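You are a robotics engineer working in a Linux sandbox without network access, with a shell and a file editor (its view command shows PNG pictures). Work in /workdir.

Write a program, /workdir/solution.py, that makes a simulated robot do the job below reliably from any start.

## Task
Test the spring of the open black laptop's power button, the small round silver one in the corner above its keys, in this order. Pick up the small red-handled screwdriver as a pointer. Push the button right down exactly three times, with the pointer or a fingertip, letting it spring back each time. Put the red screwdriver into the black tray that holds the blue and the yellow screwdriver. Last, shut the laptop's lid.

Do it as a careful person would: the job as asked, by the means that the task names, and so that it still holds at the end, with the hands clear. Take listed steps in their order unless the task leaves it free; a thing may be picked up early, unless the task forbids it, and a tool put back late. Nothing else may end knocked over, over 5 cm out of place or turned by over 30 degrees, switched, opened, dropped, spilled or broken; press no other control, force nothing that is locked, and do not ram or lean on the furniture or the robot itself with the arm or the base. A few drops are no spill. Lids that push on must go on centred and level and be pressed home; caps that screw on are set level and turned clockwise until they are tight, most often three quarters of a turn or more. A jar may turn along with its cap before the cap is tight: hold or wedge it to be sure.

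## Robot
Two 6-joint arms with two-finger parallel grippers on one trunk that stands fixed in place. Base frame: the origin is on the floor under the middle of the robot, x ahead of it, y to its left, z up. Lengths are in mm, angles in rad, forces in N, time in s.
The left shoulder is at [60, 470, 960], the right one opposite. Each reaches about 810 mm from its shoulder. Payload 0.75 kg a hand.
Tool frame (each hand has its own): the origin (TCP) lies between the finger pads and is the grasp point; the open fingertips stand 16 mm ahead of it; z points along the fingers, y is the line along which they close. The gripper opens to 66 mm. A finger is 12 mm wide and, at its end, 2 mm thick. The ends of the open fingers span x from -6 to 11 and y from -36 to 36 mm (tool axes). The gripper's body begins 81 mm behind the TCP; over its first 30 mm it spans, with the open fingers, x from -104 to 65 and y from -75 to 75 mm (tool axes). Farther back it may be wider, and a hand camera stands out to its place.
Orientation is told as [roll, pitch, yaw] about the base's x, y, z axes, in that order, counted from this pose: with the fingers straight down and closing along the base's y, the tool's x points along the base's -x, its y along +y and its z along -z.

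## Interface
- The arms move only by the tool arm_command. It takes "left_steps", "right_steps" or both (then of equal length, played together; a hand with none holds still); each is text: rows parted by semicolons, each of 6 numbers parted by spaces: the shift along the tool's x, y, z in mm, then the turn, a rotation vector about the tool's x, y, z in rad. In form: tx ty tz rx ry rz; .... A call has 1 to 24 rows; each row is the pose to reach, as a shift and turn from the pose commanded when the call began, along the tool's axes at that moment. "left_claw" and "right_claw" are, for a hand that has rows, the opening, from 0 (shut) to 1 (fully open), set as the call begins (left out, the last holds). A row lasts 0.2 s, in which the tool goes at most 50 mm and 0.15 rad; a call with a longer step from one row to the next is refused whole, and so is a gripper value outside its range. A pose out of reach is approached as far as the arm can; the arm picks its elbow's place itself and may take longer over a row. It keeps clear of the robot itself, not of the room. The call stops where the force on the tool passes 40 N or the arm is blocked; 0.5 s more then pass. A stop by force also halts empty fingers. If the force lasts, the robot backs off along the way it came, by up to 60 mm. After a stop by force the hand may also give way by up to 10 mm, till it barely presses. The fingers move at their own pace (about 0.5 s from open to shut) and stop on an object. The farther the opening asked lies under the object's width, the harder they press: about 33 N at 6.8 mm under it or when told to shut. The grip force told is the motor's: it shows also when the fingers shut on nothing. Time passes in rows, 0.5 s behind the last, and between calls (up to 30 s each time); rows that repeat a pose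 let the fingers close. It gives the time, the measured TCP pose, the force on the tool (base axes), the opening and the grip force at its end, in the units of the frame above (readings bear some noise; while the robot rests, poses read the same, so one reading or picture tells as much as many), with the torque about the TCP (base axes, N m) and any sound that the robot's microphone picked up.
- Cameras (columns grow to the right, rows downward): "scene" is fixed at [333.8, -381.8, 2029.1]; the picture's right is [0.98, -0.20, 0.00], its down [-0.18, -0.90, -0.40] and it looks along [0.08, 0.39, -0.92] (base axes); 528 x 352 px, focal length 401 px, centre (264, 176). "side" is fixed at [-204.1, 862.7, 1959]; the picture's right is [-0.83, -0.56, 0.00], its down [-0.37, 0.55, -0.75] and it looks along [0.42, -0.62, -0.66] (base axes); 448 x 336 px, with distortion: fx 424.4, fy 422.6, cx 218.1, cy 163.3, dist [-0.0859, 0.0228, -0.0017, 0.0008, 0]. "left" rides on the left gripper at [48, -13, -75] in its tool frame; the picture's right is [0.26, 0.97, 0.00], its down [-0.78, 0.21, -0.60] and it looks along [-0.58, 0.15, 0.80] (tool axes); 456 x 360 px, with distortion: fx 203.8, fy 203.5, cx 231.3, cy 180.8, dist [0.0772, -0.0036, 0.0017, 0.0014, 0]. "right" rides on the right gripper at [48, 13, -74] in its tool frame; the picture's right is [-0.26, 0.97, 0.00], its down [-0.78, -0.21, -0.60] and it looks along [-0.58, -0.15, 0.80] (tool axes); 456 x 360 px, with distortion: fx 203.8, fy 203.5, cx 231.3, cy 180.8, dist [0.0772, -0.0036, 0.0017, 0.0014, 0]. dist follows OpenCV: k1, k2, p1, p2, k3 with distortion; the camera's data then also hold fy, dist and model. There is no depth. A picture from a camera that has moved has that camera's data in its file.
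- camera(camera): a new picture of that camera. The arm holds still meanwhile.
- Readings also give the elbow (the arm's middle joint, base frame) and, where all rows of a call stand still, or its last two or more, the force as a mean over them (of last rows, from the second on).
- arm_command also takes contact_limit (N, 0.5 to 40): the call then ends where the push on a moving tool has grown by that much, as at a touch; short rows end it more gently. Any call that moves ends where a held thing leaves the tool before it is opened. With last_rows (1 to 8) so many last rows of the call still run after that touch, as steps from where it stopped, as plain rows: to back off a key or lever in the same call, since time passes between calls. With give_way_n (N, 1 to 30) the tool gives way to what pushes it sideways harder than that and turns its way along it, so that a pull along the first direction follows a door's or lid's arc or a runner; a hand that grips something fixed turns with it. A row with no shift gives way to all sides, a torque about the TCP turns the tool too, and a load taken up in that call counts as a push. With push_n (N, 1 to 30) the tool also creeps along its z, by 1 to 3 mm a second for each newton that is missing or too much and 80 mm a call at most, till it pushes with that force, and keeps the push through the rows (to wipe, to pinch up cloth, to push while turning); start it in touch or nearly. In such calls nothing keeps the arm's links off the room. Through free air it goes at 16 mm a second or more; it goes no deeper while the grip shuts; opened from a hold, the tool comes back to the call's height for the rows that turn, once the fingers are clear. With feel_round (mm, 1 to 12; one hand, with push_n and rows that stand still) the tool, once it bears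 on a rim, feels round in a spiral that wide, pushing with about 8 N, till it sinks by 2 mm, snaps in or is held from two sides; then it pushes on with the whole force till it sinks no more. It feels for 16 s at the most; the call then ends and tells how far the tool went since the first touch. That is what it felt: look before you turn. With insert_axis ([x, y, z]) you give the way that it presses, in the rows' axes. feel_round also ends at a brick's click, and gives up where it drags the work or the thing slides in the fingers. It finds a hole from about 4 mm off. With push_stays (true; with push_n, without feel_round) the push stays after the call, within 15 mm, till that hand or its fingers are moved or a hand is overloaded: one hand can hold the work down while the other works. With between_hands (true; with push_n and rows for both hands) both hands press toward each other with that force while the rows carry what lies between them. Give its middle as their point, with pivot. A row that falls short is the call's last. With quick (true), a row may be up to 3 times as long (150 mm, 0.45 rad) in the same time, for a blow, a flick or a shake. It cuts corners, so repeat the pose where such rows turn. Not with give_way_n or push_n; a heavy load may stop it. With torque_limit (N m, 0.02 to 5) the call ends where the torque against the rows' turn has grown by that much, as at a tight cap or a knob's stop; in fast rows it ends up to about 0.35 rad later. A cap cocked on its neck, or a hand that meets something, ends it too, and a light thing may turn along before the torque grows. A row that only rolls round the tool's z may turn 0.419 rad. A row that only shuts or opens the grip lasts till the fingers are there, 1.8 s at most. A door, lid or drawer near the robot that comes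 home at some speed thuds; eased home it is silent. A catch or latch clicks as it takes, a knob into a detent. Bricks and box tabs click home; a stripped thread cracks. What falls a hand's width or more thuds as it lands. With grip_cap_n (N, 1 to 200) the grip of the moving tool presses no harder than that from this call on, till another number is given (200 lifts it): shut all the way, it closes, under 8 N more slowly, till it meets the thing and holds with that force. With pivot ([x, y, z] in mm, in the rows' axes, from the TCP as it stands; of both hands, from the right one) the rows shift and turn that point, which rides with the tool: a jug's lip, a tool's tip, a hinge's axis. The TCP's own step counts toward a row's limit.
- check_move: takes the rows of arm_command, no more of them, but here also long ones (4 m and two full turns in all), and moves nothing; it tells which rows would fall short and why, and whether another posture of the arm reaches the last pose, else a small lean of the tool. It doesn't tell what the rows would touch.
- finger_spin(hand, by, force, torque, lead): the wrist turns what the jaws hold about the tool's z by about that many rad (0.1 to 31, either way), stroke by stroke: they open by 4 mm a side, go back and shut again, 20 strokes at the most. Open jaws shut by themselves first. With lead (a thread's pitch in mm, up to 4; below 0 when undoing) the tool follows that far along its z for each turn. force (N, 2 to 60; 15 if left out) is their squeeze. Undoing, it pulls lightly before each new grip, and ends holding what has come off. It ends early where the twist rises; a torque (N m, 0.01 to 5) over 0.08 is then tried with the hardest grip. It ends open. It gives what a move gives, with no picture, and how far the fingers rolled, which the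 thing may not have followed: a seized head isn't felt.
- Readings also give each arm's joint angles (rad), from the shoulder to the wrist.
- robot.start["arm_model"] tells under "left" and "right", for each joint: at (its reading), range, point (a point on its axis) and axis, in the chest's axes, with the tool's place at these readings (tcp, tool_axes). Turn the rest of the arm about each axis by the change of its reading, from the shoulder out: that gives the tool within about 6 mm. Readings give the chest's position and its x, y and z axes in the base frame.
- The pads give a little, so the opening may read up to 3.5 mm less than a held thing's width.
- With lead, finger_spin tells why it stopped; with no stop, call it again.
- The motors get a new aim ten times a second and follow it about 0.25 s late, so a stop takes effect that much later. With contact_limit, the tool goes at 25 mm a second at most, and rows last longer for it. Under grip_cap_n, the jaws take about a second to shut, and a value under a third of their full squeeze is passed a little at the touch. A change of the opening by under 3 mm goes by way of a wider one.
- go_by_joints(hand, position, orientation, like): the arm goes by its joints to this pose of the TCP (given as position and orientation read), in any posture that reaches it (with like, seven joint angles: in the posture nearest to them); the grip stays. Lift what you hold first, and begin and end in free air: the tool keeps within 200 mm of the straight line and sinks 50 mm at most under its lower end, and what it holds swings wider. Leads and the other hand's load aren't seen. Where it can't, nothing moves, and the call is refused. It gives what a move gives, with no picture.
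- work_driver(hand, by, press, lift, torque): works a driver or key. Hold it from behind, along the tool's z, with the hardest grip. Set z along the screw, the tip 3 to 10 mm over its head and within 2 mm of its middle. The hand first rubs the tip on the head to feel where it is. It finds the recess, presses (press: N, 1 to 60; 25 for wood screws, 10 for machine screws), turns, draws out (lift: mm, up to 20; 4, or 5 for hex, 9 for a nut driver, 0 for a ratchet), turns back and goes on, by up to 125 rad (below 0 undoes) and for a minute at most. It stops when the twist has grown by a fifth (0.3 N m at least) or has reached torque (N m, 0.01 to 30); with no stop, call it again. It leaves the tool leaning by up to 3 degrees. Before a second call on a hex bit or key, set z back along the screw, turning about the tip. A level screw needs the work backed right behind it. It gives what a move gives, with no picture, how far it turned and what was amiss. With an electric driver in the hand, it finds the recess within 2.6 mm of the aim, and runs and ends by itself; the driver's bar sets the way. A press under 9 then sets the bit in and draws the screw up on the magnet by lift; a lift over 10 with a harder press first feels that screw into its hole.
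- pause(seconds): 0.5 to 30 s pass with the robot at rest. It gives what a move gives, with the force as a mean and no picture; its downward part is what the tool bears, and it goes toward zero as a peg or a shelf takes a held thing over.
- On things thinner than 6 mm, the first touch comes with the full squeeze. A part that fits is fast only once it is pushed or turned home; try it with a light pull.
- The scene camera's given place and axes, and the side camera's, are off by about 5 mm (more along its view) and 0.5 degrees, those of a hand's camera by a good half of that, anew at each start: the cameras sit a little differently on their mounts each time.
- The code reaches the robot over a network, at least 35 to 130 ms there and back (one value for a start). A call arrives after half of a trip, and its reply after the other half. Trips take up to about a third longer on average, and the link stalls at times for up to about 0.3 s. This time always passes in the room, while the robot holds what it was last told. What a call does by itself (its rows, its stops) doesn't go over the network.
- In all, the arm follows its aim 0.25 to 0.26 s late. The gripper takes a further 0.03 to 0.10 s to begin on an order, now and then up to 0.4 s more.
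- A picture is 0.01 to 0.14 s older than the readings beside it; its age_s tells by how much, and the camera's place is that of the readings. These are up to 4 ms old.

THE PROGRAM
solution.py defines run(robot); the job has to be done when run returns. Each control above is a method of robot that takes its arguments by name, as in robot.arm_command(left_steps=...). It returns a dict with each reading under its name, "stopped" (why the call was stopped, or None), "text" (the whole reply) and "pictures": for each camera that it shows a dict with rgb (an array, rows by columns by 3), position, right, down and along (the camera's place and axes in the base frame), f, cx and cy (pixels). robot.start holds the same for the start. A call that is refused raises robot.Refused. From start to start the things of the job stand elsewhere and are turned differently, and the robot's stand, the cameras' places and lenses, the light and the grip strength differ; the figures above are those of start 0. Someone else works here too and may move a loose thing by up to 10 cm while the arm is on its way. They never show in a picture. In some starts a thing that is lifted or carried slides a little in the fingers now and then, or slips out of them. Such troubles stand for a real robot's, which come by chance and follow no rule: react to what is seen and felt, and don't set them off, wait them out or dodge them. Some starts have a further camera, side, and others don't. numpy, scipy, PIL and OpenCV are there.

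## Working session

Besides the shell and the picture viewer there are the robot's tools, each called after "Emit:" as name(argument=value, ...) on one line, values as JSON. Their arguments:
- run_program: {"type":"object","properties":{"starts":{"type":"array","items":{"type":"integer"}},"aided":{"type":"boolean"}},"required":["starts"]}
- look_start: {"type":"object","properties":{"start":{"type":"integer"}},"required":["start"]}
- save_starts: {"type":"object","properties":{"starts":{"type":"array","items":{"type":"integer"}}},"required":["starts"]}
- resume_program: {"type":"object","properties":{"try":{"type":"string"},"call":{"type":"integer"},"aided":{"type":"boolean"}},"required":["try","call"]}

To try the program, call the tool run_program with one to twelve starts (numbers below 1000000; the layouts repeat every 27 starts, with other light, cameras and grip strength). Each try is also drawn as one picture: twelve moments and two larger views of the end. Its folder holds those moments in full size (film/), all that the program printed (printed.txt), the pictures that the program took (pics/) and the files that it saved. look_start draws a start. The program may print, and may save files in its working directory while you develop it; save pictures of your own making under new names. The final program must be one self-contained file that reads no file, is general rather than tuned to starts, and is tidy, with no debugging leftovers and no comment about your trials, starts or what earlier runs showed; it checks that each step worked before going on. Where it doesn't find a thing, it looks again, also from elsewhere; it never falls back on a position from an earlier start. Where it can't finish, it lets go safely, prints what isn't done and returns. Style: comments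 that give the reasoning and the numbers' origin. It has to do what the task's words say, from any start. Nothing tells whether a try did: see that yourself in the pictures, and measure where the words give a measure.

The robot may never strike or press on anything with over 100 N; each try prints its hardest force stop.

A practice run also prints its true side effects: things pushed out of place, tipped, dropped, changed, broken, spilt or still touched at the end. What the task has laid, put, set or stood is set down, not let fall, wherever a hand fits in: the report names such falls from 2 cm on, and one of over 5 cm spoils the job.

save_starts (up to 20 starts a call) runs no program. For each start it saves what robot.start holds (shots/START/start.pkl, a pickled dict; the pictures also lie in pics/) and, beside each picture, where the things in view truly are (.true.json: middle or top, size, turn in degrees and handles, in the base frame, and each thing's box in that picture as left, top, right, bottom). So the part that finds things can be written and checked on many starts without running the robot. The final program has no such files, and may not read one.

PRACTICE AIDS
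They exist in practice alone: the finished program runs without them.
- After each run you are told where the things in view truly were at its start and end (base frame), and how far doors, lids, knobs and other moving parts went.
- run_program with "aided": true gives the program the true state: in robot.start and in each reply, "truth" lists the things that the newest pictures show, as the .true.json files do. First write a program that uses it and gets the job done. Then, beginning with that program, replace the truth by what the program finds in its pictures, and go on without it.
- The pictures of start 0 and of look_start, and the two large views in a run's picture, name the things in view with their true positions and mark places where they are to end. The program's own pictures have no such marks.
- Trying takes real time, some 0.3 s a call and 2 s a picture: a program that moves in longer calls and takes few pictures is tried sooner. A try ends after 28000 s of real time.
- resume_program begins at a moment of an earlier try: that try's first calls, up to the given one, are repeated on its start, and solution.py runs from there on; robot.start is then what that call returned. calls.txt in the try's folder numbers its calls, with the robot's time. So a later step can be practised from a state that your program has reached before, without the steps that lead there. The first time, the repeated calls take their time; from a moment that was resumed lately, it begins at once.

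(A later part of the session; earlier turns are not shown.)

Emit:
run_program(starts=[100,101,102,103,104,105,106,107,108,109,110,111], aided=true)

```text
start 100: the program ran to its end; ended at 242 s after 94 calls; force stops 0; side effects: none; picture: runs/031_start100/film.png
truly, at the start (base frame, mm): precision screwdriver middle [386.0, -486.0, 887.0], turned -103.0 degrees; screwdriver tray top [432.0, -291.0, 884.0], turned -90.0 degrees; laptop lid middle [433.0, -1.0, 1017.0], turned to 85.3 degrees (shut 0.0, open 120.0); scrubbing brush middle [397.0, 500.0, 922.0], turned 0.0 degrees; vice jaw middle [310.0, 690.0, 950.0], slid to 0.0 (shut 0.0, open 80.0); vice screw bar middle [235.0, 690.0, 926.0], turned to 0.0 degrees (shut 0.0, open -200.0); screwdriver tray middle [432.0, -291.0, 900.0], turned -93.0 degrees; precision screwdriver middle [430.0, -329.0, 891.0], turned -93.0 degrees; antenna lead middle [342.0, -187.0, 870.0]; edge connector strip middle [398.0, 191.0, 881.0], turned -114.0 degrees; precision screwdriver middle [433.0, -277.0, 891.0], turned -93.0 degrees; antenna lead middle [363.0, -193.0, 868.0]; memory board middle [489.0, 241.0, 881.0], turned 2.0 degrees; spray bottle middle [545.0, 735.0, 1015.0], turned 90.0 degrees; plastic offcut middle [527.0, -249.0, 922.0], turned -145.0 degrees; salvaged transformer middle [660.0, 470.0, 892.0], turned -78.0 degrees
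truly, at the end (base frame, mm): precision screwdriver middle [428.0, -306.0, 891.0], turned -93.0 degrees; screwdriver tray top [432.0, -291.0, 884.0], turned -90.0 degrees; laptop lid middle [331.0, -8.0, 912.0], turned to -0.0 degrees (shut 0.0, open 120.0); scrubbing brush middle [397.0, 500.0, 922.0], turned 0.0 degrees; vice jaw middle [310.0, 690.0, 950.0], slid to 0.0 (shut 0.0, open 80.0); precision screwdriver middle [429.0, -336.0, 891.0], turned -95.0 degrees; vice screw bar middle [235.0, 690.0, 926.0], turned to 0.0 degrees (shut 0.0, open -200.0); screwdriver tray middle [432.0, -291.0, 900.0], turned -93.0 degrees; precision screwdriver middle [433.0, -277.0, 891.0], turned -93.0 degrees; plastic offcut middle [527.0, -249.0, 922.0], turned -145.0 degrees; antenna lead middle [362.0, -193.0, 868.0]; antenna lead middle [342.0, -187.0, 870.0]; edge connector strip middle [398.0, 191.0, 881.0], turned -114.0 degrees; board fragment middle [567.0, -293.0, 896.0], turned 131.0 degrees; memory board middle [489.0, 241.0, 881.0], turned 2.0 degrees; spray bottle middle [545.0, 735.0, 1015.0], turned 90.0 degrees
truly, parts that move: laptop lid turns from 0 (shut) to 120 (open) degrees: 85.3 at the start, -0 to 85.3 on the way, -0 at the end; vice jaw slides from 0 (shut) to 80 (open) mm: 0 at the start, 0 to 0 on the way, 0 at the end; vice screw bar turns from 0 (shut) to -200 (open) degrees: 0 at the start, 0 to 0 on the way, 0 at the end; laptop power button slides from 0 (shut) to 1 (open) mm: -0 at the start, -0 to 1.1 on the way, -0 at the end; spray bottle trigger turns from 0 (shut) to 20 (open) degrees: -0 at the start, -0 to -0 on the way, -0 at the end
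All done.

start 101: the program ran to its end; ended at 555 s after 312 calls; force stops 0; side effects: none; picture: runs/031_start101/film.png
truly, at the start (base frame, mm): precision screwdriver middle [546.0, -345.0, 887.0], turned -113.0 degrees; screwdriver tray top [520.0, -213.0, 884.0], turned -71.0 degrees; laptop lid middle [533.0, 100.0, 1017.0], turned to 85.3 degrees (shut 0.0, open 120.0); scrubbing brush middle [497.0, 600.0, 922.0], turned 0.0 degrees; vice screw bar middle [335.0, 790.0, 926.0], turned to 0.0 degrees (shut 0.0, open -200.0); vice jaw middle [410.0, 790.0, 950.0], slid to 0.0 (shut 0.0, open 80.0); memory board middle [589.0, 341.0, 881.0], turned 2.0 degrees; screwdriver tray middle [520.0, -213.0, 900.0], turned -75.0 degrees; precision screwdriver middle [530.0, -250.0, 891.0], turned -74.0 degrees
truly, at the end (base frame, mm): precision screwdriver middle [526.0, -227.0, 891.0], turned 104.0 degrees; screwdriver tray top [521.0, -205.0, 884.0], turned -73.0 degrees; laptop lid middle [533.0, 100.0, 1017.0], turned to 85.2 degrees (shut 0.0, open 120.0); scrubbing brush middle [497.0, 600.0, 922.0], turned 0.0 degrees; vice screw bar middle [335.0, 790.0, 926.0], turned to 0.0 degrees (shut 0.0, open -200.0); vice jaw middle [410.0, 790.0, 950.0], slid to 0.0 (shut 0.0, open 80.0); memory board middle [589.0, 341.0, 881.0], turned 2.0 degrees; precision screwdriver middle [531.0, -248.0, 891.0], turned -76.0 degrees; screwdriver tray middle [521.0, -205.0, 900.0], turned -76.0 degrees; precision screwdriver middle [518.0, -195.0, 891.0], turned -76.0 degrees; coax socket middle [660.0, 338.0, 885.0], turned -38.0 degrees
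truly, parts that move: laptop lid turns from 0 (shut) to 120 (open) degrees: 85.3 at the start, 85.2 to 85.3 on the way, 85.2 at the end; vice screw bar turns from 0 (shut) to -200 (open) degrees: 0 at the start, 0 to 0 on the way, 0 at the end; vice jaw slides from 0 (shut) to 80 (open) mm: 0 at the start, 0 to 0 on the way, 0 at the end; laptop power button slides from 0 (shut) to 1 (open) mm: -0 at the start, -0 to 1.1 on the way, -0 at the end
Stopped: the red screwdriver does not stay in the tray
Not done: the red screwdriver into the tray; shutting the lid

start 102: the program ran to its end; ended at 255 s after 100 calls; force stops 0; side effects: none; picture: runs/031_start102/film.png
truly, at the start (base frame, mm): precision screwdriver middle [624.0, -381.0, 887.0], turned 97.0 degrees; screwdriver tray top [482.0, -260.0, 884.0], turned -103.0 degrees; laptop lid middle [533.0, 50.0, 1017.0], turned to 85.3 degrees (shut 0.0, open 120.0); scrubbing brush middle [497.0, 550.0, 922.0], turned 0.0 degrees; vice screw bar middle [335.0, 740.0, 926.0], turned to 0.0 degrees (shut 0.0, open -200.0); vice jaw middle [410.0, 740.0, 950.0], slid to 0.0 (shut 0.0, open 80.0); precision screwdriver middle [471.0, -296.0, 891.0], turned -106.0 degrees; screwdriver tray middle [482.0, -260.0, 900.0], turned -106.0 degrees; precision screwdriver middle [486.0, -247.0, 891.0], turned -106.0 degrees; edge connector strip middle [498.0, 241.0, 881.0], turned -114.0 degrees; memory board middle [589.0, 291.0, 881.0], turned 2.0 degrees; spray bottle trigger middle [645.0, 748.0, 1105.0], turned to -0.0 degrees (shut 0.0, open 20.0)
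truly, at the end (base frame, mm): precision screwdriver middle [476.0, -272.0, 891.0], turned -107.0 degrees; screwdriver tray top [482.0, -260.0, 884.0], turned -103.0 degrees; laptop lid middle [432.0, 41.0, 912.0], turned to -0.0 degrees (shut 0.0, open 120.0); scrubbing brush middle [497.0, 550.0, 922.0], turned 0.0 degrees; vice screw bar middle [335.0, 740.0, 926.0], turned to 0.0 degrees (shut 0.0, open -200.0); vice jaw middle [410.0, 740.0, 950.0], slid to 0.0 (shut 0.0, open 80.0); precision screwdriver middle [471.0, -296.0, 891.0], turned -106.0 degrees; screwdriver tray middle [482.0, -260.0, 900.0], turned -106.0 degrees; precision screwdriver middle [486.0, -247.0, 891.0], turned -106.0 degrees; edge connector strip middle [498.0, 241.0, 881.0], turned -114.0 degrees; memory board middle [589.0, 291.0, 881.0], turned 2.0 degrees; plastic offcut middle [584.0, -240.0, 922.0], turned -158.0 degrees; spray bottle trigger middle [645.0, 748.0, 1105.0], turned to -0.0 degrees (shut 0.0, open 20.0)
truly, parts that move: laptop lid turns from 0 (shut) to 120 (open) degrees: 85.3 at the start, -0 to 85.3 on the way, -0 at the end; vice screw bar turns from 0 (shut) to -200 (open) degrees: 0 at the start, 0 to 0 on the way, 0 at the end; vice jaw slides from 0 (shut) to 80 (open) mm: 0 at the start, 0 to 0 on the way, 0 at the end; spray bottle trigger turns from 0 (shut) to 20 (open) degrees: -0 at the start, -0 to -0 on the way, -0 at the end; laptop power button slides from 0 (shut) to 1 (open) mm: -0 at the start, -0 to 1.1 on the way, -0 at the end
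All done.

start 103: the program ran to its end; ended at 306 s after 137 calls; force stops 0; side effects: none; picture: runs/031_start103/film.png
truly, at the start (base frame, mm): precision screwdriver middle [539.0, -488.0, 887.0], turned -31.0 degrees; screwdriver tray top [376.0, -261.0, 884.0], turned -79.0 degrees; laptop lid middle [433.0, 50.0, 1017.0], turned to 85.3 degrees (shut 0.0, open 120.0); scrubbing brush middle [397.0, 550.0, 922.0], turned 0.0 degrees; precision screwdriver middle [381.0, -299.0, 891.0], turned -82.0 degrees; vice jaw middle [310.0, 740.0, 950.0], slid to 0.0 (shut 0.0, open 80.0); screwdriver tray middle [376.0, -261.0, 900.0], turned -82.0 degrees; vice screw bar middle [235.0, 740.0, 926.0], turned to 0.0 degrees (shut 0.0, open -200.0); precision screwdriver middle [374.0, -247.0, 891.0], turned -82.0 degrees; edge connector strip middle [398.0, 241.0, 881.0], turned -114.0 degrees; memory board middle [489.0, 291.0, 881.0], turned 2.0 degrees; plastic offcut middle [461.0, -202.0, 922.0], turned -134.0 degrees; board fragment middle [600.0, -550.0, 884.0], turned -90.0 degrees; board fragment middle [567.0, -243.0, 896.0], turned 131.0 degrees; spray bottle middle [545.0, 785.0, 1015.0], turned 90.0 degrees; antenna lead middle [363.0, -142.0, 868.0]
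truly, at the end (base frame, mm): precision screwdriver middle [379.0, -278.0, 891.0], turned -80.0 degrees; screwdriver tray top [374.0, -263.0, 884.0], turned -78.0 degrees; laptop lid middle [332.0, 41.0, 912.0], turned to -0.0 degrees (shut 0.0, open 120.0); scrubbing brush middle [397.0, 550.0, 922.0], turned 0.0 degrees; precision screwdriver middle [378.0, -292.0, 891.0], turned -79.0 degrees; screwdriver tray middle [374.0, -263.0, 900.0], turned -81.0 degrees; vice jaw middle [310.0, 740.0, 950.0], slid to 0.0 (shut 0.0, open 80.0); precision screwdriver middle [373.0, -262.0, 891.0], turned 98.0 degrees; vice screw bar middle [235.0, 740.0, 926.0], turned to 0.0 degrees (shut 0.0, open -200.0); edge connector strip middle [398.0, 241.0, 881.0], turned -114.0 degrees; memory board middle [489.0, 291.0, 881.0], turned 2.0 degrees; plastic offcut middle [457.0, -202.0, 922.0], turned -133.0 degrees; board fragment middle [600.0, -550.0, 884.0], turned -90.0 degrees; board fragment middle [567.0, -243.0, 896.0], turned 131.0 degrees; shielded socket middle [633.0, 352.0, 888.0], turned 93.0 degrees; salvaged transformer middle [660.0, 520.0, 892.0], turned -78.0 degrees
truly, parts that move: laptop lid turns from 0 (shut) to 120 (open) degrees: 85.3 at the start, -0 to 85.3 on the way, -0 at the end; vice jaw slides from 0 (shut) to 80 (open) mm: 0 at the start, 0 to 0 on the way, 0 at the end; vice screw bar turns from 0 (shut) to -200 (open) degrees: 0 at the start, 0 to 0 on the way, 0 at the end; disk eraser switch turns from -22 (shut) to 22 (open) degrees: -22 at the start, -22 to -22 on the way, -22 at the end; laptop power button slides from 0 (shut) to 1 (open) mm: -0 at the start, -0 to 1.1 on the way, -0 at the end
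All done.

start 104: the program ran to its end; ended at 261 s after 100 calls; force stops 0; side effects: none; picture: runs/031_start104/film.png
truly, at the start (base frame, mm): precision screwdriver middle [495.0, -365.0, 887.0], turned 173.0 degrees; screwdriver tray top [437.0, -187.0, 884.0], turned 92.0 degrees; laptop lid middle [483.0, 100.0, 1017.0], turned to 85.3 degrees (shut 0.0, open 120.0); scrubbing brush middle [447.0, 600.0, 922.0], turned 0.0 degrees; plastic offcut middle [344.0, -233.0, 922.0], turned 37.0 degrees; vice jaw middle [360.0, 790.0, 950.0], slid to 0.0 (shut 0.0, open 80.0); precision screwdriver middle [437.0, -201.0, 891.0], turned 89.0 degrees; vice screw bar middle [285.0, 790.0, 926.0], turned to 0.0 degrees (shut 0.0, open -200.0); screwdriver tray middle [437.0, -187.0, 900.0], turned 89.0 degrees; precision screwdriver middle [438.0, -149.0, 891.0], turned 89.0 degrees; coax socket middle [610.0, 338.0, 885.0], turned -38.0 degrees; board fragment middle [650.0, -500.0, 884.0], turned -90.0 degrees; coax socket middle [639.0, 360.0, 885.0], turned -140.0 degrees
truly, at the end (base frame, mm): precision screwdriver middle [438.0, -172.0, 891.0], turned -92.0 degrees; screwdriver tray top [437.0, -190.0, 884.0], turned 92.0 degrees; laptop lid middle [382.0, 91.0, 912.0], turned to -0.0 degrees (shut 0.0, open 120.0); scrubbing brush middle [447.0, 600.0, 922.0], turned 0.0 degrees; plastic offcut middle [344.0, -234.0, 922.0], turned 37.0 degrees; precision screwdriver middle [436.0, -211.0, 891.0], turned 89.0 degrees; vice jaw middle [360.0, 790.0, 950.0], slid to 0.0 (shut 0.0, open 80.0); vice screw bar middle [285.0, 790.0, 926.0], turned to 0.0 degrees (shut 0.0, open -200.0); screwdriver tray middle [437.0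, -190.0, 900.0], turned 88.0 degrees; precision screwdriver middle [438.0, -159.0, 891.0], turned 88.0 degrees; coax socket middle [610.0, 338.0, 885.0], turned -38.0 degrees; coax socket middle [639.0, 360.0, 885.0], turned -140.0 degrees; board fragment middle [650.0, -500.0, 884.0], turned -90.0 degrees; plastic offcut middle [653.0, 355.0, 891.0], turned -76.0 degrees; flex offcut middle [663.0, 339.0, 890.0], turned -116.0 degrees; shielded socket middle [683.0, 402.0, 888.0], turned 93.0 degrees
truly, parts that move: laptop lid turns from 0 (shut) to 120 (open) degrees: 85.3 at the start, -0 to 85.3 on the way, -0 at the end; vice jaw slides from 0 (shut) to 80 (open) mm: 0 at the start, 0 to 0 on the way, 0 at the end; vice screw bar turns from 0 (shut) to -200 (open) degrees: 0 at the start, 0 to 0 on the way, 0 at the end; laptop power button slides from 0 (shut) to 1 (open) mm: -0 at the start, -0 to 1.1 on the way, -0 at the end; disk eraser switch turns from -22 (shut) to 22 (open) degrees: -22 at the start, -22 to -22 on the way, -22 at the end
All done.

start 105: the program ran to its end; ended at 251 s after 99 calls; force stops 0; side effects: none; picture: runs/031_start105/film.png
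truly, at the start (base frame, mm): precision screwdriver middle [518.0, -496.0, 887.0], turned -92.0 degrees; screwdriver tray top [454.0, -326.0, 884.0], turned 66.0 degrees; laptop lid middle [483.0, 50.0, 1017.0], turned to 85.3 degrees (shut 0.0, open 120.0); plastic offcut middle [351.0, -326.0, 922.0], turned 11.0 degrees; scrubbing brush middle [447.0, 550.0, 922.0], turned 0.0 degrees; precision screwdriver middle [448.0, -338.0, 891.0], turned 63.0 degrees; screwdriver tray middle [454.0, -326.0, 900.0], turned 63.0 degrees; vice jaw middle [360.0, 740.0, 950.0], slid to 0.0 (shut 0.0, open 80.0); vice screw bar middle [285.0, 740.0, 926.0], turned to 0.0 degrees (shut 0.0, open -200.0); precision screwdriver middle [471.0, -292.0, 891.0], turned 63.0 degrees; edge connector strip middle [448.0, 241.0, 881.0], turned -114.0 degrees; memory board middle [539.0, 291.0, 881.0], turned 2.0 degrees
truly, at the end (base frame, mm): precision screwdriver middle [454.0, -313.0, 891.0], turned -117.0 degrees; screwdriver tray top [455.0, -326.0, 884.0], turned 67.0 degrees; laptop lid middle [381.0, 42.0, 912.0], turned to -0.0 degrees (shut 0.0, open 120.0); plastic offcut middle [351.0, -326.0, 922.0], turned 12.0 degrees; scrubbing brush middle [447.0, 550.0, 922.0], turned 0.0 degrees; precision screwdriver middle [448.0, -338.0, 891.0], turned 63.0 degrees; screwdriver tray middle [455.0, -326.0, 900.0], turned 63.0 degrees; precision screwdriver middle [472.0, -292.0, 891.0], turned 63.0 degrees; vice jaw middle [360.0, 740.0, 950.0], slid to 0.0 (shut 0.0, open 80.0); vice screw bar middle [285.0, 740.0, 926.0], turned to 0.0 degrees (shut 0.0, open -200.0); edge connector strip middle [448.0, 241.0, 881.0], turned -114.0 degrees; memory board middle [539.0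, 291.0, 881.0], turned 2.0 degrees; board fragment middle [650.0, -550.0, 884.0], turned -90.0 degrees; antenna lead middle [412.0, -142.0, 868.0]; coax socket middle [639.0, 310.0, 885.0], turned -140.0 degrees; board fragment middle [617.0, -243.0, 896.0], turned 131.0 degrees
truly, parts that move: laptop lid turns from 0 (shut) to 120 (open) degrees: 85.3 at the start, -0 to 85.3 on the way, -0 at the end; vice jaw slides from 0 (shut) to 80 (open) mm: 0 at the start, 0 to 0 on the way, 0 at the end; vice screw bar turns from 0 (shut) to -200 (open) degrees: 0 at the start, 0 to 0 on the way, 0 at the end; disk eraser switch turns from -22 (shut) to 22 (open) degrees: -22 at the start, -22 to -22 on the way, -22 at the end; laptop power button slides from 0 (shut) to 1 (open) mm: -0 at the start, -0 to 1.1 on the way, -0 at the end; spray bottle trigger turns from 0 (shut) to 20 (open) degrees: -0 at the start, -0 to -0 on the way, -0 at the end
All done.

start 106: the program ran to its end; ended at 249 s after 93 calls; force stops 0; side effects: none; picture: runs/031_start106/film.png
truly, at the start (base frame, mm): precision screwdriver middle [600.0, -409.0, 887.0], turned 56.0 degrees; screwdriver tray top [481.0, -252.0, 884.0], turned -96.0 degrees; laptop lid middle [483.0, 50.0, 1017.0], turned to 85.3 degrees (shut 0.0, open 120.0); scrubbing brush middle [447.0, 550.0, 922.0], turned 0.0 degrees; vice jaw middle [360.0, 740.0, 950.0], slid to 0.0 (shut 0.0, open 80.0); vice screw bar middle [285.0, 740.0, 926.0], turned to 0.0 degrees (shut 0.0, open -200.0); precision screwdriver middle [475.0, -289.0, 891.0], turned -100.0 degrees; edge connector strip middle [448.0, 241.0, 881.0], turned -114.0 degrees; screwdriver tray middle [481.0, -252.0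, 900.0], turned -100.0 degrees; memory board middle [539.0, 291.0, 881.0], turned 2.0 degrees; precision screwdriver middle [483.0, -238.0, 891.0], turned -100.0 degrees; plastic offcut middle [580.0, -221.0, 922.0], turned -151.0 degrees
truly, at the end (base frame, mm): precision screwdriver middle [477.0, -263.0, 891.0], turned -100.0 degrees; screwdriver tray top [481.0, -252.0, 884.0], turned -96.0 degrees; laptop lid middle [382.0, 41.0, 912.0], turned to -0.0 degrees (shut 0.0, open 120.0); scrubbing brush middle [447.0, 550.0, 922.0], turned 0.0 degrees; vice jaw middle [360.0, 740.0, 950.0], slid to 0.0 (shut 0.0, open 80.0); vice screw bar middle [285.0, 740.0, 926.0], turned to 0.0 degrees (shut 0.0, open -200.0); precision screwdriver middle [475.0, -289.0, 891.0], turned -100.0 degrees; edge connector strip middle [448.0, 241.0, 881.0], turned -114.0 degrees; screwdriver tray middle [481.0, -252.0, 900.0], turned -100.0 degrees; memory board middle [539.0, 291.0, 881.0], turned 2.0 degrees; precision screwdriver middle [483.0, -238.0, 891.0], turned -100.0 degrees; plastic offcut middle [580.0, -221.0, 922.0], turned -151.0 degrees; antenna lead middle [392.0, -137.0, 870.0]; antenna lead middle [412.0, -143.0, 868.0]; board fragment middle [650.0, -550.0, 884.0], turned -90.0 degrees; board fragment middle [617.0, -243.0, 896.0], turned 131.0 degrees
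truly, parts that move: laptop lid turns from 0 (shut) to 120 (open) degrees: 85.3 at the start, -0 to 85.3 on the way, -0 at the end; vice jaw slides from 0 (shut) to 80 (open) mm: 0 at the start, 0 to 0 on the way, 0 at the end; vice screw bar turns from 0 (shut) to -200 (open) degrees: 0 at the start, 0 to 0 on the way, 0 at the end; laptop power button slides from 0 (shut) to 1 (open) mm: -0 at the start, -0 to 1.1 on the way, -0 at the end; spray bottle trigger turns from 0 (shut) to 20 (open) degrees: -0 at the start, -0 to -0 on the way, -0 at the end
All done.

start 107: the program ran to its end; ended at 260 s after 103 calls; force stops 0; side effects: none; picture: runs/031_start107/film.png
truly, at the start (base frame, mm): precision screwdriver middle [383.0, -409.0, 887.0], turned -169.0 degrees; screwdriver tray top [442.0, -205.0, 884.0], turned -87.0 degrees; laptop lid middle [433.0, 100.0, 1017.0], turned to 85.3 degrees (shut 0.0, open 120.0); scrubbing brush middle [397.0, 600.0, 922.0], turned 0.0 degrees; edge connector strip middle [398.0, 291.0, 881.0], turned -114.0 degrees; memory board middle [489.0, 341.0, 881.0], turned 2.0 degrees; vice jaw middle [310.0, 790.0, 950.0], slid to 0.0 (shut 0.0, open 80.0); precision screwdriver middle [442.0, -243.0, 891.0], turned -90.0 degrees; vice screw bar middle [235.0, 790.0, 926.0], turned to 0.0 degrees (shut 0.0, open -200.0); screwdriver tray middle [442.0, -205.0, 900.0], turned -90.0 degrees; board fragment middle [600.0, -500.0, 884.0], turned -90.0 degrees; coax socket middle [589.0, 360.0, 885.0], turned -140.0 degrees; spray bottle trigger middle [545.0, 798.0, 1105.0], turned to -0.0 degrees (shut 0.0, open 20.0); plastic offcut middle [603.0, 355.0, 891.0], turned -76.0 degrees; precision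 screwdriver middle [442.0, -191.0, 891.0], turned -90.0 degrees; flex offcut middle [613.0, 339.0, 890.0], turned -116.0 degrees
truly, at the end (base frame, mm): precision screwdriver middle [441.0, -215.0, 891.0], turned -90.0 degrees; screwdriver tray top [442.0, -205.0, 884.0], turned -87.0 degrees; laptop lid middle [332.0, 91.0, 912.0], turned to -0.0 degrees (shut 0.0, open 120.0); scrubbing brush middle [397.0, 600.0, 922.0], turned 0.0 degrees; edge connector strip middle [398.0, 291.0, 881.0], turned -114.0 degrees; memory board middle [489.0, 341.0, 881.0], turned 2.0 degrees; precision screwdriver middle [442.0, -243.0, 891.0], turned -90.0 degrees; vice jaw middle [310.0, 790.0, 950.0], slid to 0.0 (shut 0.0, open 80.0); screwdriver tray middle [442.0, -205.0, 900.0], turned -90.0 degrees; coax socket middle [589.0, 360.0, 885.0], turned -140.0 degrees; vice screw bar middle [235.0, 790.0, 926.0], turned to 0.0 degrees (shut 0.0, open -200.0); board fragment middle [600.0, -500.0, 884.0], turned -90.0 degrees; plastic offcut middle [603.0, 355.0, 891.0], turned -76.0 degrees; precision screwdriver middle [442.0, -191.0, 891.0], turned -90.0 degrees; flex offcut middle [613.0, 339.0, 890.0], turned -116.0 degrees; shielded socket middle [633.0, 402.0, 888.0], turned 93.0 degrees
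truly, parts that move: laptop lid turns from 0 (shut) to 120 (open) degrees: 85.3 at the start, -0 to 85.3 on the way, -0 at the end; vice jaw slides from 0 (shut) to 80 (open) mm: 0 at the start, 0 to 0 on the way, 0 at the end; vice screw bar turns from 0 (shut) to -200 (open) degrees: 0 at the start, 0 to 0 on the way, 0 at the end; spray bottle trigger turns from 0 (shut) to 20 (open) degrees: -0 at the start, -0 to -0 on the way, -0 at the end; disk eraser switch turns from -22 (shut) to 22 (open) degrees: -22 at the start, -22 to -22 on the way, -22 at the end; laptop power button slides from 0 (shut) to 1 (open) mm: -0 at the start, -0 to 1.1 on the way, -0 at the end
All done.

start 108: the program ran to its end; ended at 255 s after 96 calls; force stops 0; side effects: none; picture: runs/031_start108/film.png
truly, at the start (base frame, mm): precision screwdriver middle [631.0, -293.0, 887.0], turned -150.0 degrees; screwdriver tray top [544.0, -124.0, 884.0], turned 95.0 degrees; laptop lid middle [533.0, 200.0, 1017.0], turned to 85.3 degrees (shut 0.0, open 120.0); edge connector strip middle [498.0, 391.0, 881.0], turned -114.0 degrees; scrubbing brush middle [497.0, 700.0, 922.0], turned 0.0 degrees; memory board middle [589.0, 441.0, 881.0], turned 2.0 degrees; laptop middle [434.0, 193.0, 894.0], turned -86.0 degrees; plastic offcut middle [453.0, -174.0, 922.0], turned 40.0 degrees; coax socket middle [638.0, 420.0, 885.0], turned -76.0 degrees
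truly, at the end (base frame, mm): precision screwdriver middle [542.0, -112.0, 891.0], turned 92.0 degrees; screwdriver tray top [544.0, -124.0, 884.0], turned 95.0 degrees; laptop lid middle [432.0, 192.0, 912.0], turned to -0.0 degrees (shut 0.0, open 120.0); edge connector strip middle [498.0, 391.0, 881.0], turned -114.0 degrees; scrubbing brush middle [497.0, 700.0, 922.0], turned 0.0 degrees; memory board middle [589.0, 441.0, 881.0], turned 2.0 degrees; laptop middle [434.0, 192.0, 894.0], turned -87.0 degrees; plastic offcut middle [453.0, -174.0, 922.0], turned 40.0 degrees; coax socket middle [638.0, 420.0, 885.0], turned -76.0 degrees; coax socket middle [653.0, 399.0, 885.0], turned -76.0 degrees; coax socket middle [660.0, 438.0, 885.0], turned -38.0 degrees; coax socket middle [668.0, 419.0, 885.0], turned -22.0 degrees; coax socket middle [689.0, 460.0, 885.0], turned -140.0 degrees; repair mat middle [573.0, 190.0, 881.0], turned -106.0 degrees
truly, parts that move: laptop lid turns from 0 (shut) to 120 (open) degrees: 85.3 at the start, -0 to 85.3 on the way, -0 at the end; disk eraser drawer slides from 0 (shut) to 125 (open) mm: 0 at the start, 0 to 0 on the way, 0 at the end; laptop power button slides from 0 (shut) to 1 (open) mm: -0 at the start, -0 to 1.1 on the way, -0 at the end
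All done.

start 109: the program ran to its end; ended at 245 s after 91 calls; force stops 0; side effects: none; picture: runs/031_start109/film.png
truly, at the start (base frame, mm): precision screwdriver middle [484.0, -386.0, 887.0], turned 138.0 degrees; screwdriver tray top [482.0, -241.0, 884.0], turned -90.0 degrees; laptop lid middle [483.0, 50.0, 1017.0], turned to 85.3 degrees (shut 0.0, open 120.0); scrubbing brush middle [447.0, 550.0, 922.0], turned 0.0 degrees; vice jaw middle [360.0, 740.0, 950.0], slid to 0.0 (shut 0.0, open 80.0); vice screw bar middle [285.0, 740.0, 926.0], turned to 0.0 degrees (shut 0.0, open -200.0); precision screwdriver middle [480.0, -279.0, 891.0], turned -93.0 degrees; edge connector strip middle [448.0, 241.0, 881.0], turned -114.0 degrees; screwdriver tray middle [482.0, -241.0, 900.0], turned -93.0 degrees; spray bottle trigger middle [595.0, 748.0, 1105.0], turned to -0.0 degrees (shut 0.0, open 20.0); memory board middle [539.0, 291.0, 881.0], turned 2.0 degrees; precision screwdriver middle [483.0, -227.0, 891.0], turned -93.0 degrees; antenna lead middle [392.0, -137.0, 870.0]
truly, at the end (base frame, mm): precision screwdriver middle [477.0, -253.0, 891.0], turned -93.0 degrees; screwdriver tray top [482.0, -241.0, 884.0], turned -90.0 degrees; laptop lid middle [382.0, 41.0, 912.0], turned to -0.0 degrees (shut 0.0, open 120.0); scrubbing brush middle [447.0, 550.0, 922.0], turned 0.0 degrees; vice jaw middle [360.0, 740.0, 950.0], slid to 0.0 (shut 0.0, open 80.0); vice screw bar middle [285.0, 740.0, 926.0], turned to 0.0 degrees (shut 0.0, open -200.0); precision screwdriver middle [479.0, -287.0, 891.0], turned -93.0 degrees; edge connector strip middle [448.0, 241.0, 881.0], turned -114.0 degrees; screwdriver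 tray middle [482.0, -241.0, 900.0], turned -93.0 degrees; memory board middle [539.0, 291.0, 881.0], turned 2.0 degrees; precision screwdriver middle [482.0, -235.0, 891.0], turned -93.0 degrees; antenna lead middle [392.0, -137.0, 870.0]; antenna lead middle [412.0, -143.0, 868.0]; plastic offcut middle [577.0, -202.0, 922.0], turned -146.0 degrees; board fragment middle [650.0, -550.0, 884.0], turned -90.0 degrees; board fragment middle [617.0, -243.0, 896.0], turned 131.0 degrees
truly, parts that move: laptop lid turns from 0 (shut) to 120 (open) degrees: 85.3 at the start, -0 to 85.3 on the way, -0 at the end; vice jaw slides from 0 (shut) to 80 (open) mm: 0 at the start, 0 to 0 on the way, 0 at the end; vice screw bar turns from 0 (shut) to -200 (open) degrees: 0 at the start, 0 to 0 on the way, 0 at the end; spray bottle trigger turns from 0 (shut) to 20 (open) degrees: -0 at the start, -0 to -0 on the way, -0 at the end; laptop power button slides from 0 (shut) to 1 (open) mm: -0 at the start, -0 to 1.1 on the way, -0 at the end
All done.

start 110: the program ran to its end; ended at 249 s after 94 calls; force stops 0; side effects: none; picture: runs/031_start110/film.png
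truly, at the start (base frame, mm): precision screwdriver middle [557.0, -410.0, 887.0], turned 110.0 degrees; screwdriver tray top [436.0, -208.0, 884.0], turned 72.0 degrees; laptop lid middle [483.0, 100.0, 1017.0], turned to 85.3 degrees (shut 0.0, open 120.0); scrubbing brush middle [447.0, 600.0, 922.0], turned 0.0 degrees; plastic offcut middle [333.0, -219.0, 922.0], turned 17.0 degrees; edge connector strip middle [448.0, 291.0, 881.0], turned -114.0 degrees; vice jaw middle [360.0, 790.0, 950.0], slid to 0.0 (shut 0.0, open 80.0); precision screwdriver middle [431.0, -221.0, 891.0], turned 69.0 degrees; memory board middle [539.0, 341.0, 881.0], turned 2.0 degrees; vice screw bar middle [285.0, 790.0, 926.0], turned to 0.0 degrees (shut 0.0, open -200.0); screwdriver tray middle [436.0, -208.0, 900.0], turned 69.0 degrees; precision screwdriver middle [450.0, -173.0, 891.0], turned 69.0 degrees; coax socket middle [610.0, 338.0, 885.0], turned -38.0 degrees; coax socket middle [618.0, 319.0, 885.0], turned -22.0 degrees; board fragment middle [650.0, -500.0, 884.0], turned -90.0 degrees; coax socket middle [639.0, 360.0, 885.0], turned -140.0 degrees
truly, at the end (base frame, mm): precision screwdriver middle [439.0, -197.0, 891.0], turned -112.0 degrees; screwdriver tray top [436.0, -208.0, 884.0], turned 72.0 degrees; laptop lid middle [382.0, 91.0, 912.0], turned to -0.0 degrees (shut 0.0, open 120.0); scrubbing brush middle [447.0, 600.0, 922.0], turned 0.0 degrees; plastic offcut middle [333.0, -219.0, 922.0], turned 17.0 degrees; edge connector strip middle [448.0, 291.0, 881.0], turned -114.0 degrees; memory board middle [539.0, 341.0, 881.0], turned 2.0 degrees; precision screwdriver middle [431.0, -221.0, 891.0], turned 69.0 degrees; vice jaw middle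 [360.0, 790.0, 950.0], slid to 0.0 (shut 0.0, open 80.0); screwdriver tray middle [436.0, -208.0, 900.0], turned 69.0 degrees; vice screw bar middle [285.0, 790.0, 926.0], turned to 0.0 degrees (shut 0.0, open -200.0); precision screwdriver middle [450.0, -172.0, 891.0], turned 69.0 degrees; coax socket middle [610.0, 338.0, 885.0], turned -38.0 degrees; coax socket middle [618.0, 319.0, 885.0], turned -22.0 degrees; board fragment middle [650.0, -500.0, 884.0], turned -90.0 degrees; coax socket middle [639.0, 360.0, 885.0], turned -140.0 degrees
truly, parts that move: laptop lid turns from 0 (shut) to 120 (open) degrees: 85.3 at the start, -0 to 85.3 on the way, -0 at the end; vice jaw slides from 0 (shut) to 80 (open) mm: 0 at the start, 0 to 0 on the way, 0 at the end; vice screw bar turns from 0 (shut) to -200 (open) degrees: 0 at the start, 0 to 0 on the way, 0 at the end; laptop power button slides from 0 (shut) to 1 (open) mm: -0 at the start, -0 to 1.1 on the way, -0 at the end; disk eraser switch turns from -22 (shut) to 22 (open) degrees: -22 at the start, -22 to -22 on the way, -22 at the end
All done.

start 111: the program ran to its end; ended at 288 s after 123 calls; force stops 0; side effects: none; picture: runs/031_start111/film.png
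truly, at the start (base frame, mm): precision screwdriver middle [669.0, -384.0, 887.0], turned 23.0 degrees; screwdriver tray top [469.0, -250.0, 884.0], turned 110.0 degrees; laptop lid middle [483.0, 50.0, 1017.0], turned to 85.3 degrees (shut 0.0, open 120.0); scrubbing brush middle [447.0, 550.0, 922.0], turned 0.0 degrees; plastic offcut middle [394.0, -322.0, 922.0], turned 55.0 degrees; vice jaw middle [360.0, 740.0, 950.0], slid to 0.0 (shut 0.0, open 80.0); vice screw bar middle [285.0, 740.0, 926.0], turned to 0.0 degrees (shut 0.0, open -200.0); precision screwdriver middle [473.0, -263.0, 891.0], turned 106.0 degrees; screwdriver tray middle [469.0, -250.0, 900.0], turned 106.0 degrees; precision screwdriver middle [458.0, -214.0, 891.0], turned 106.0 degrees; edge connector strip middle [448.0, 241.0, 881.0], turned -114.0 degrees; memory board middle [539.0, 291.0, 881.0], turned 2.0 degrees; antenna lead middle [392.0, -137.0, 870.0]
truly, at the end (base frame, mm): precision screwdriver middle [466.0, -242.0, 891.0], turned 106.0 degrees; screwdriver tray top [469.0, -250.0, 884.0], turned 110.0 degrees; laptop lid middle [382.0, 42.0, 912.0], turned to -0.0 degrees (shut 0.0, open 120.0); scrubbing brush middle [447.0, 550.0, 922.0], turned 0.0 degrees; plastic offcut middle [394.0, -321.0, 922.0], turned 55.0 degrees; vice jaw middle [360.0, 740.0, 950.0], slid to 0.0 (shut 0.0, open 80.0); precision screwdriver middle [473.0, -264.0, 891.0], turned 107.0 degrees; vice screw bar middle [285.0, 740.0, 926.0], turned to 0.0 degrees (shut 0.0, open -200.0); screwdriver tray middle [469.0, -250.0, 900.0], turned 106.0 degrees; precision screwdriver middle [458.0, -214.0, 891.0], turned 106.0 degrees; edge connector strip middle [448.0, 241.0, 881.0],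 turned -114.0 degrees; memory board middle [539.0, 291.0, 881.0], turned 2.0 degrees; spray bottle trigger middle [595.0, 748.0, 1105.0], turned to -0.0 degrees (shut 0.0, open 20.0); antenna lead middle [392.0, -137.0, 870.0]; antenna lead middle [412.0, -142.0, 868.0]; board fragment middle [650.0, -550.0, 884.0], turned -90.0 degrees
truly, parts that move: laptop lid turns from 0 (shut) to 120 (open) degrees: 85.3 at the start, -0 to 85.3 on the way, -0 at the end; vice jaw slides from 0 (shut) to 80 (open) mm: 0 at the start, 0 to 0 on the way, 0 at the end; vice screw bar turns from 0 (shut) to -200 (open) degrees: 0 at the start, 0 to 0 on the way, 0 at the end; laptop power button slides from 0 (shut) to 1 (open) mm: -0 at the start, -0 to 1.1 on the way, -0 at the end; spray bottle trigger turns from 0 (shut) to 20 (open) degrees: -0 at the start, -0 to -0 on the way, -0 at the end
All done.
```

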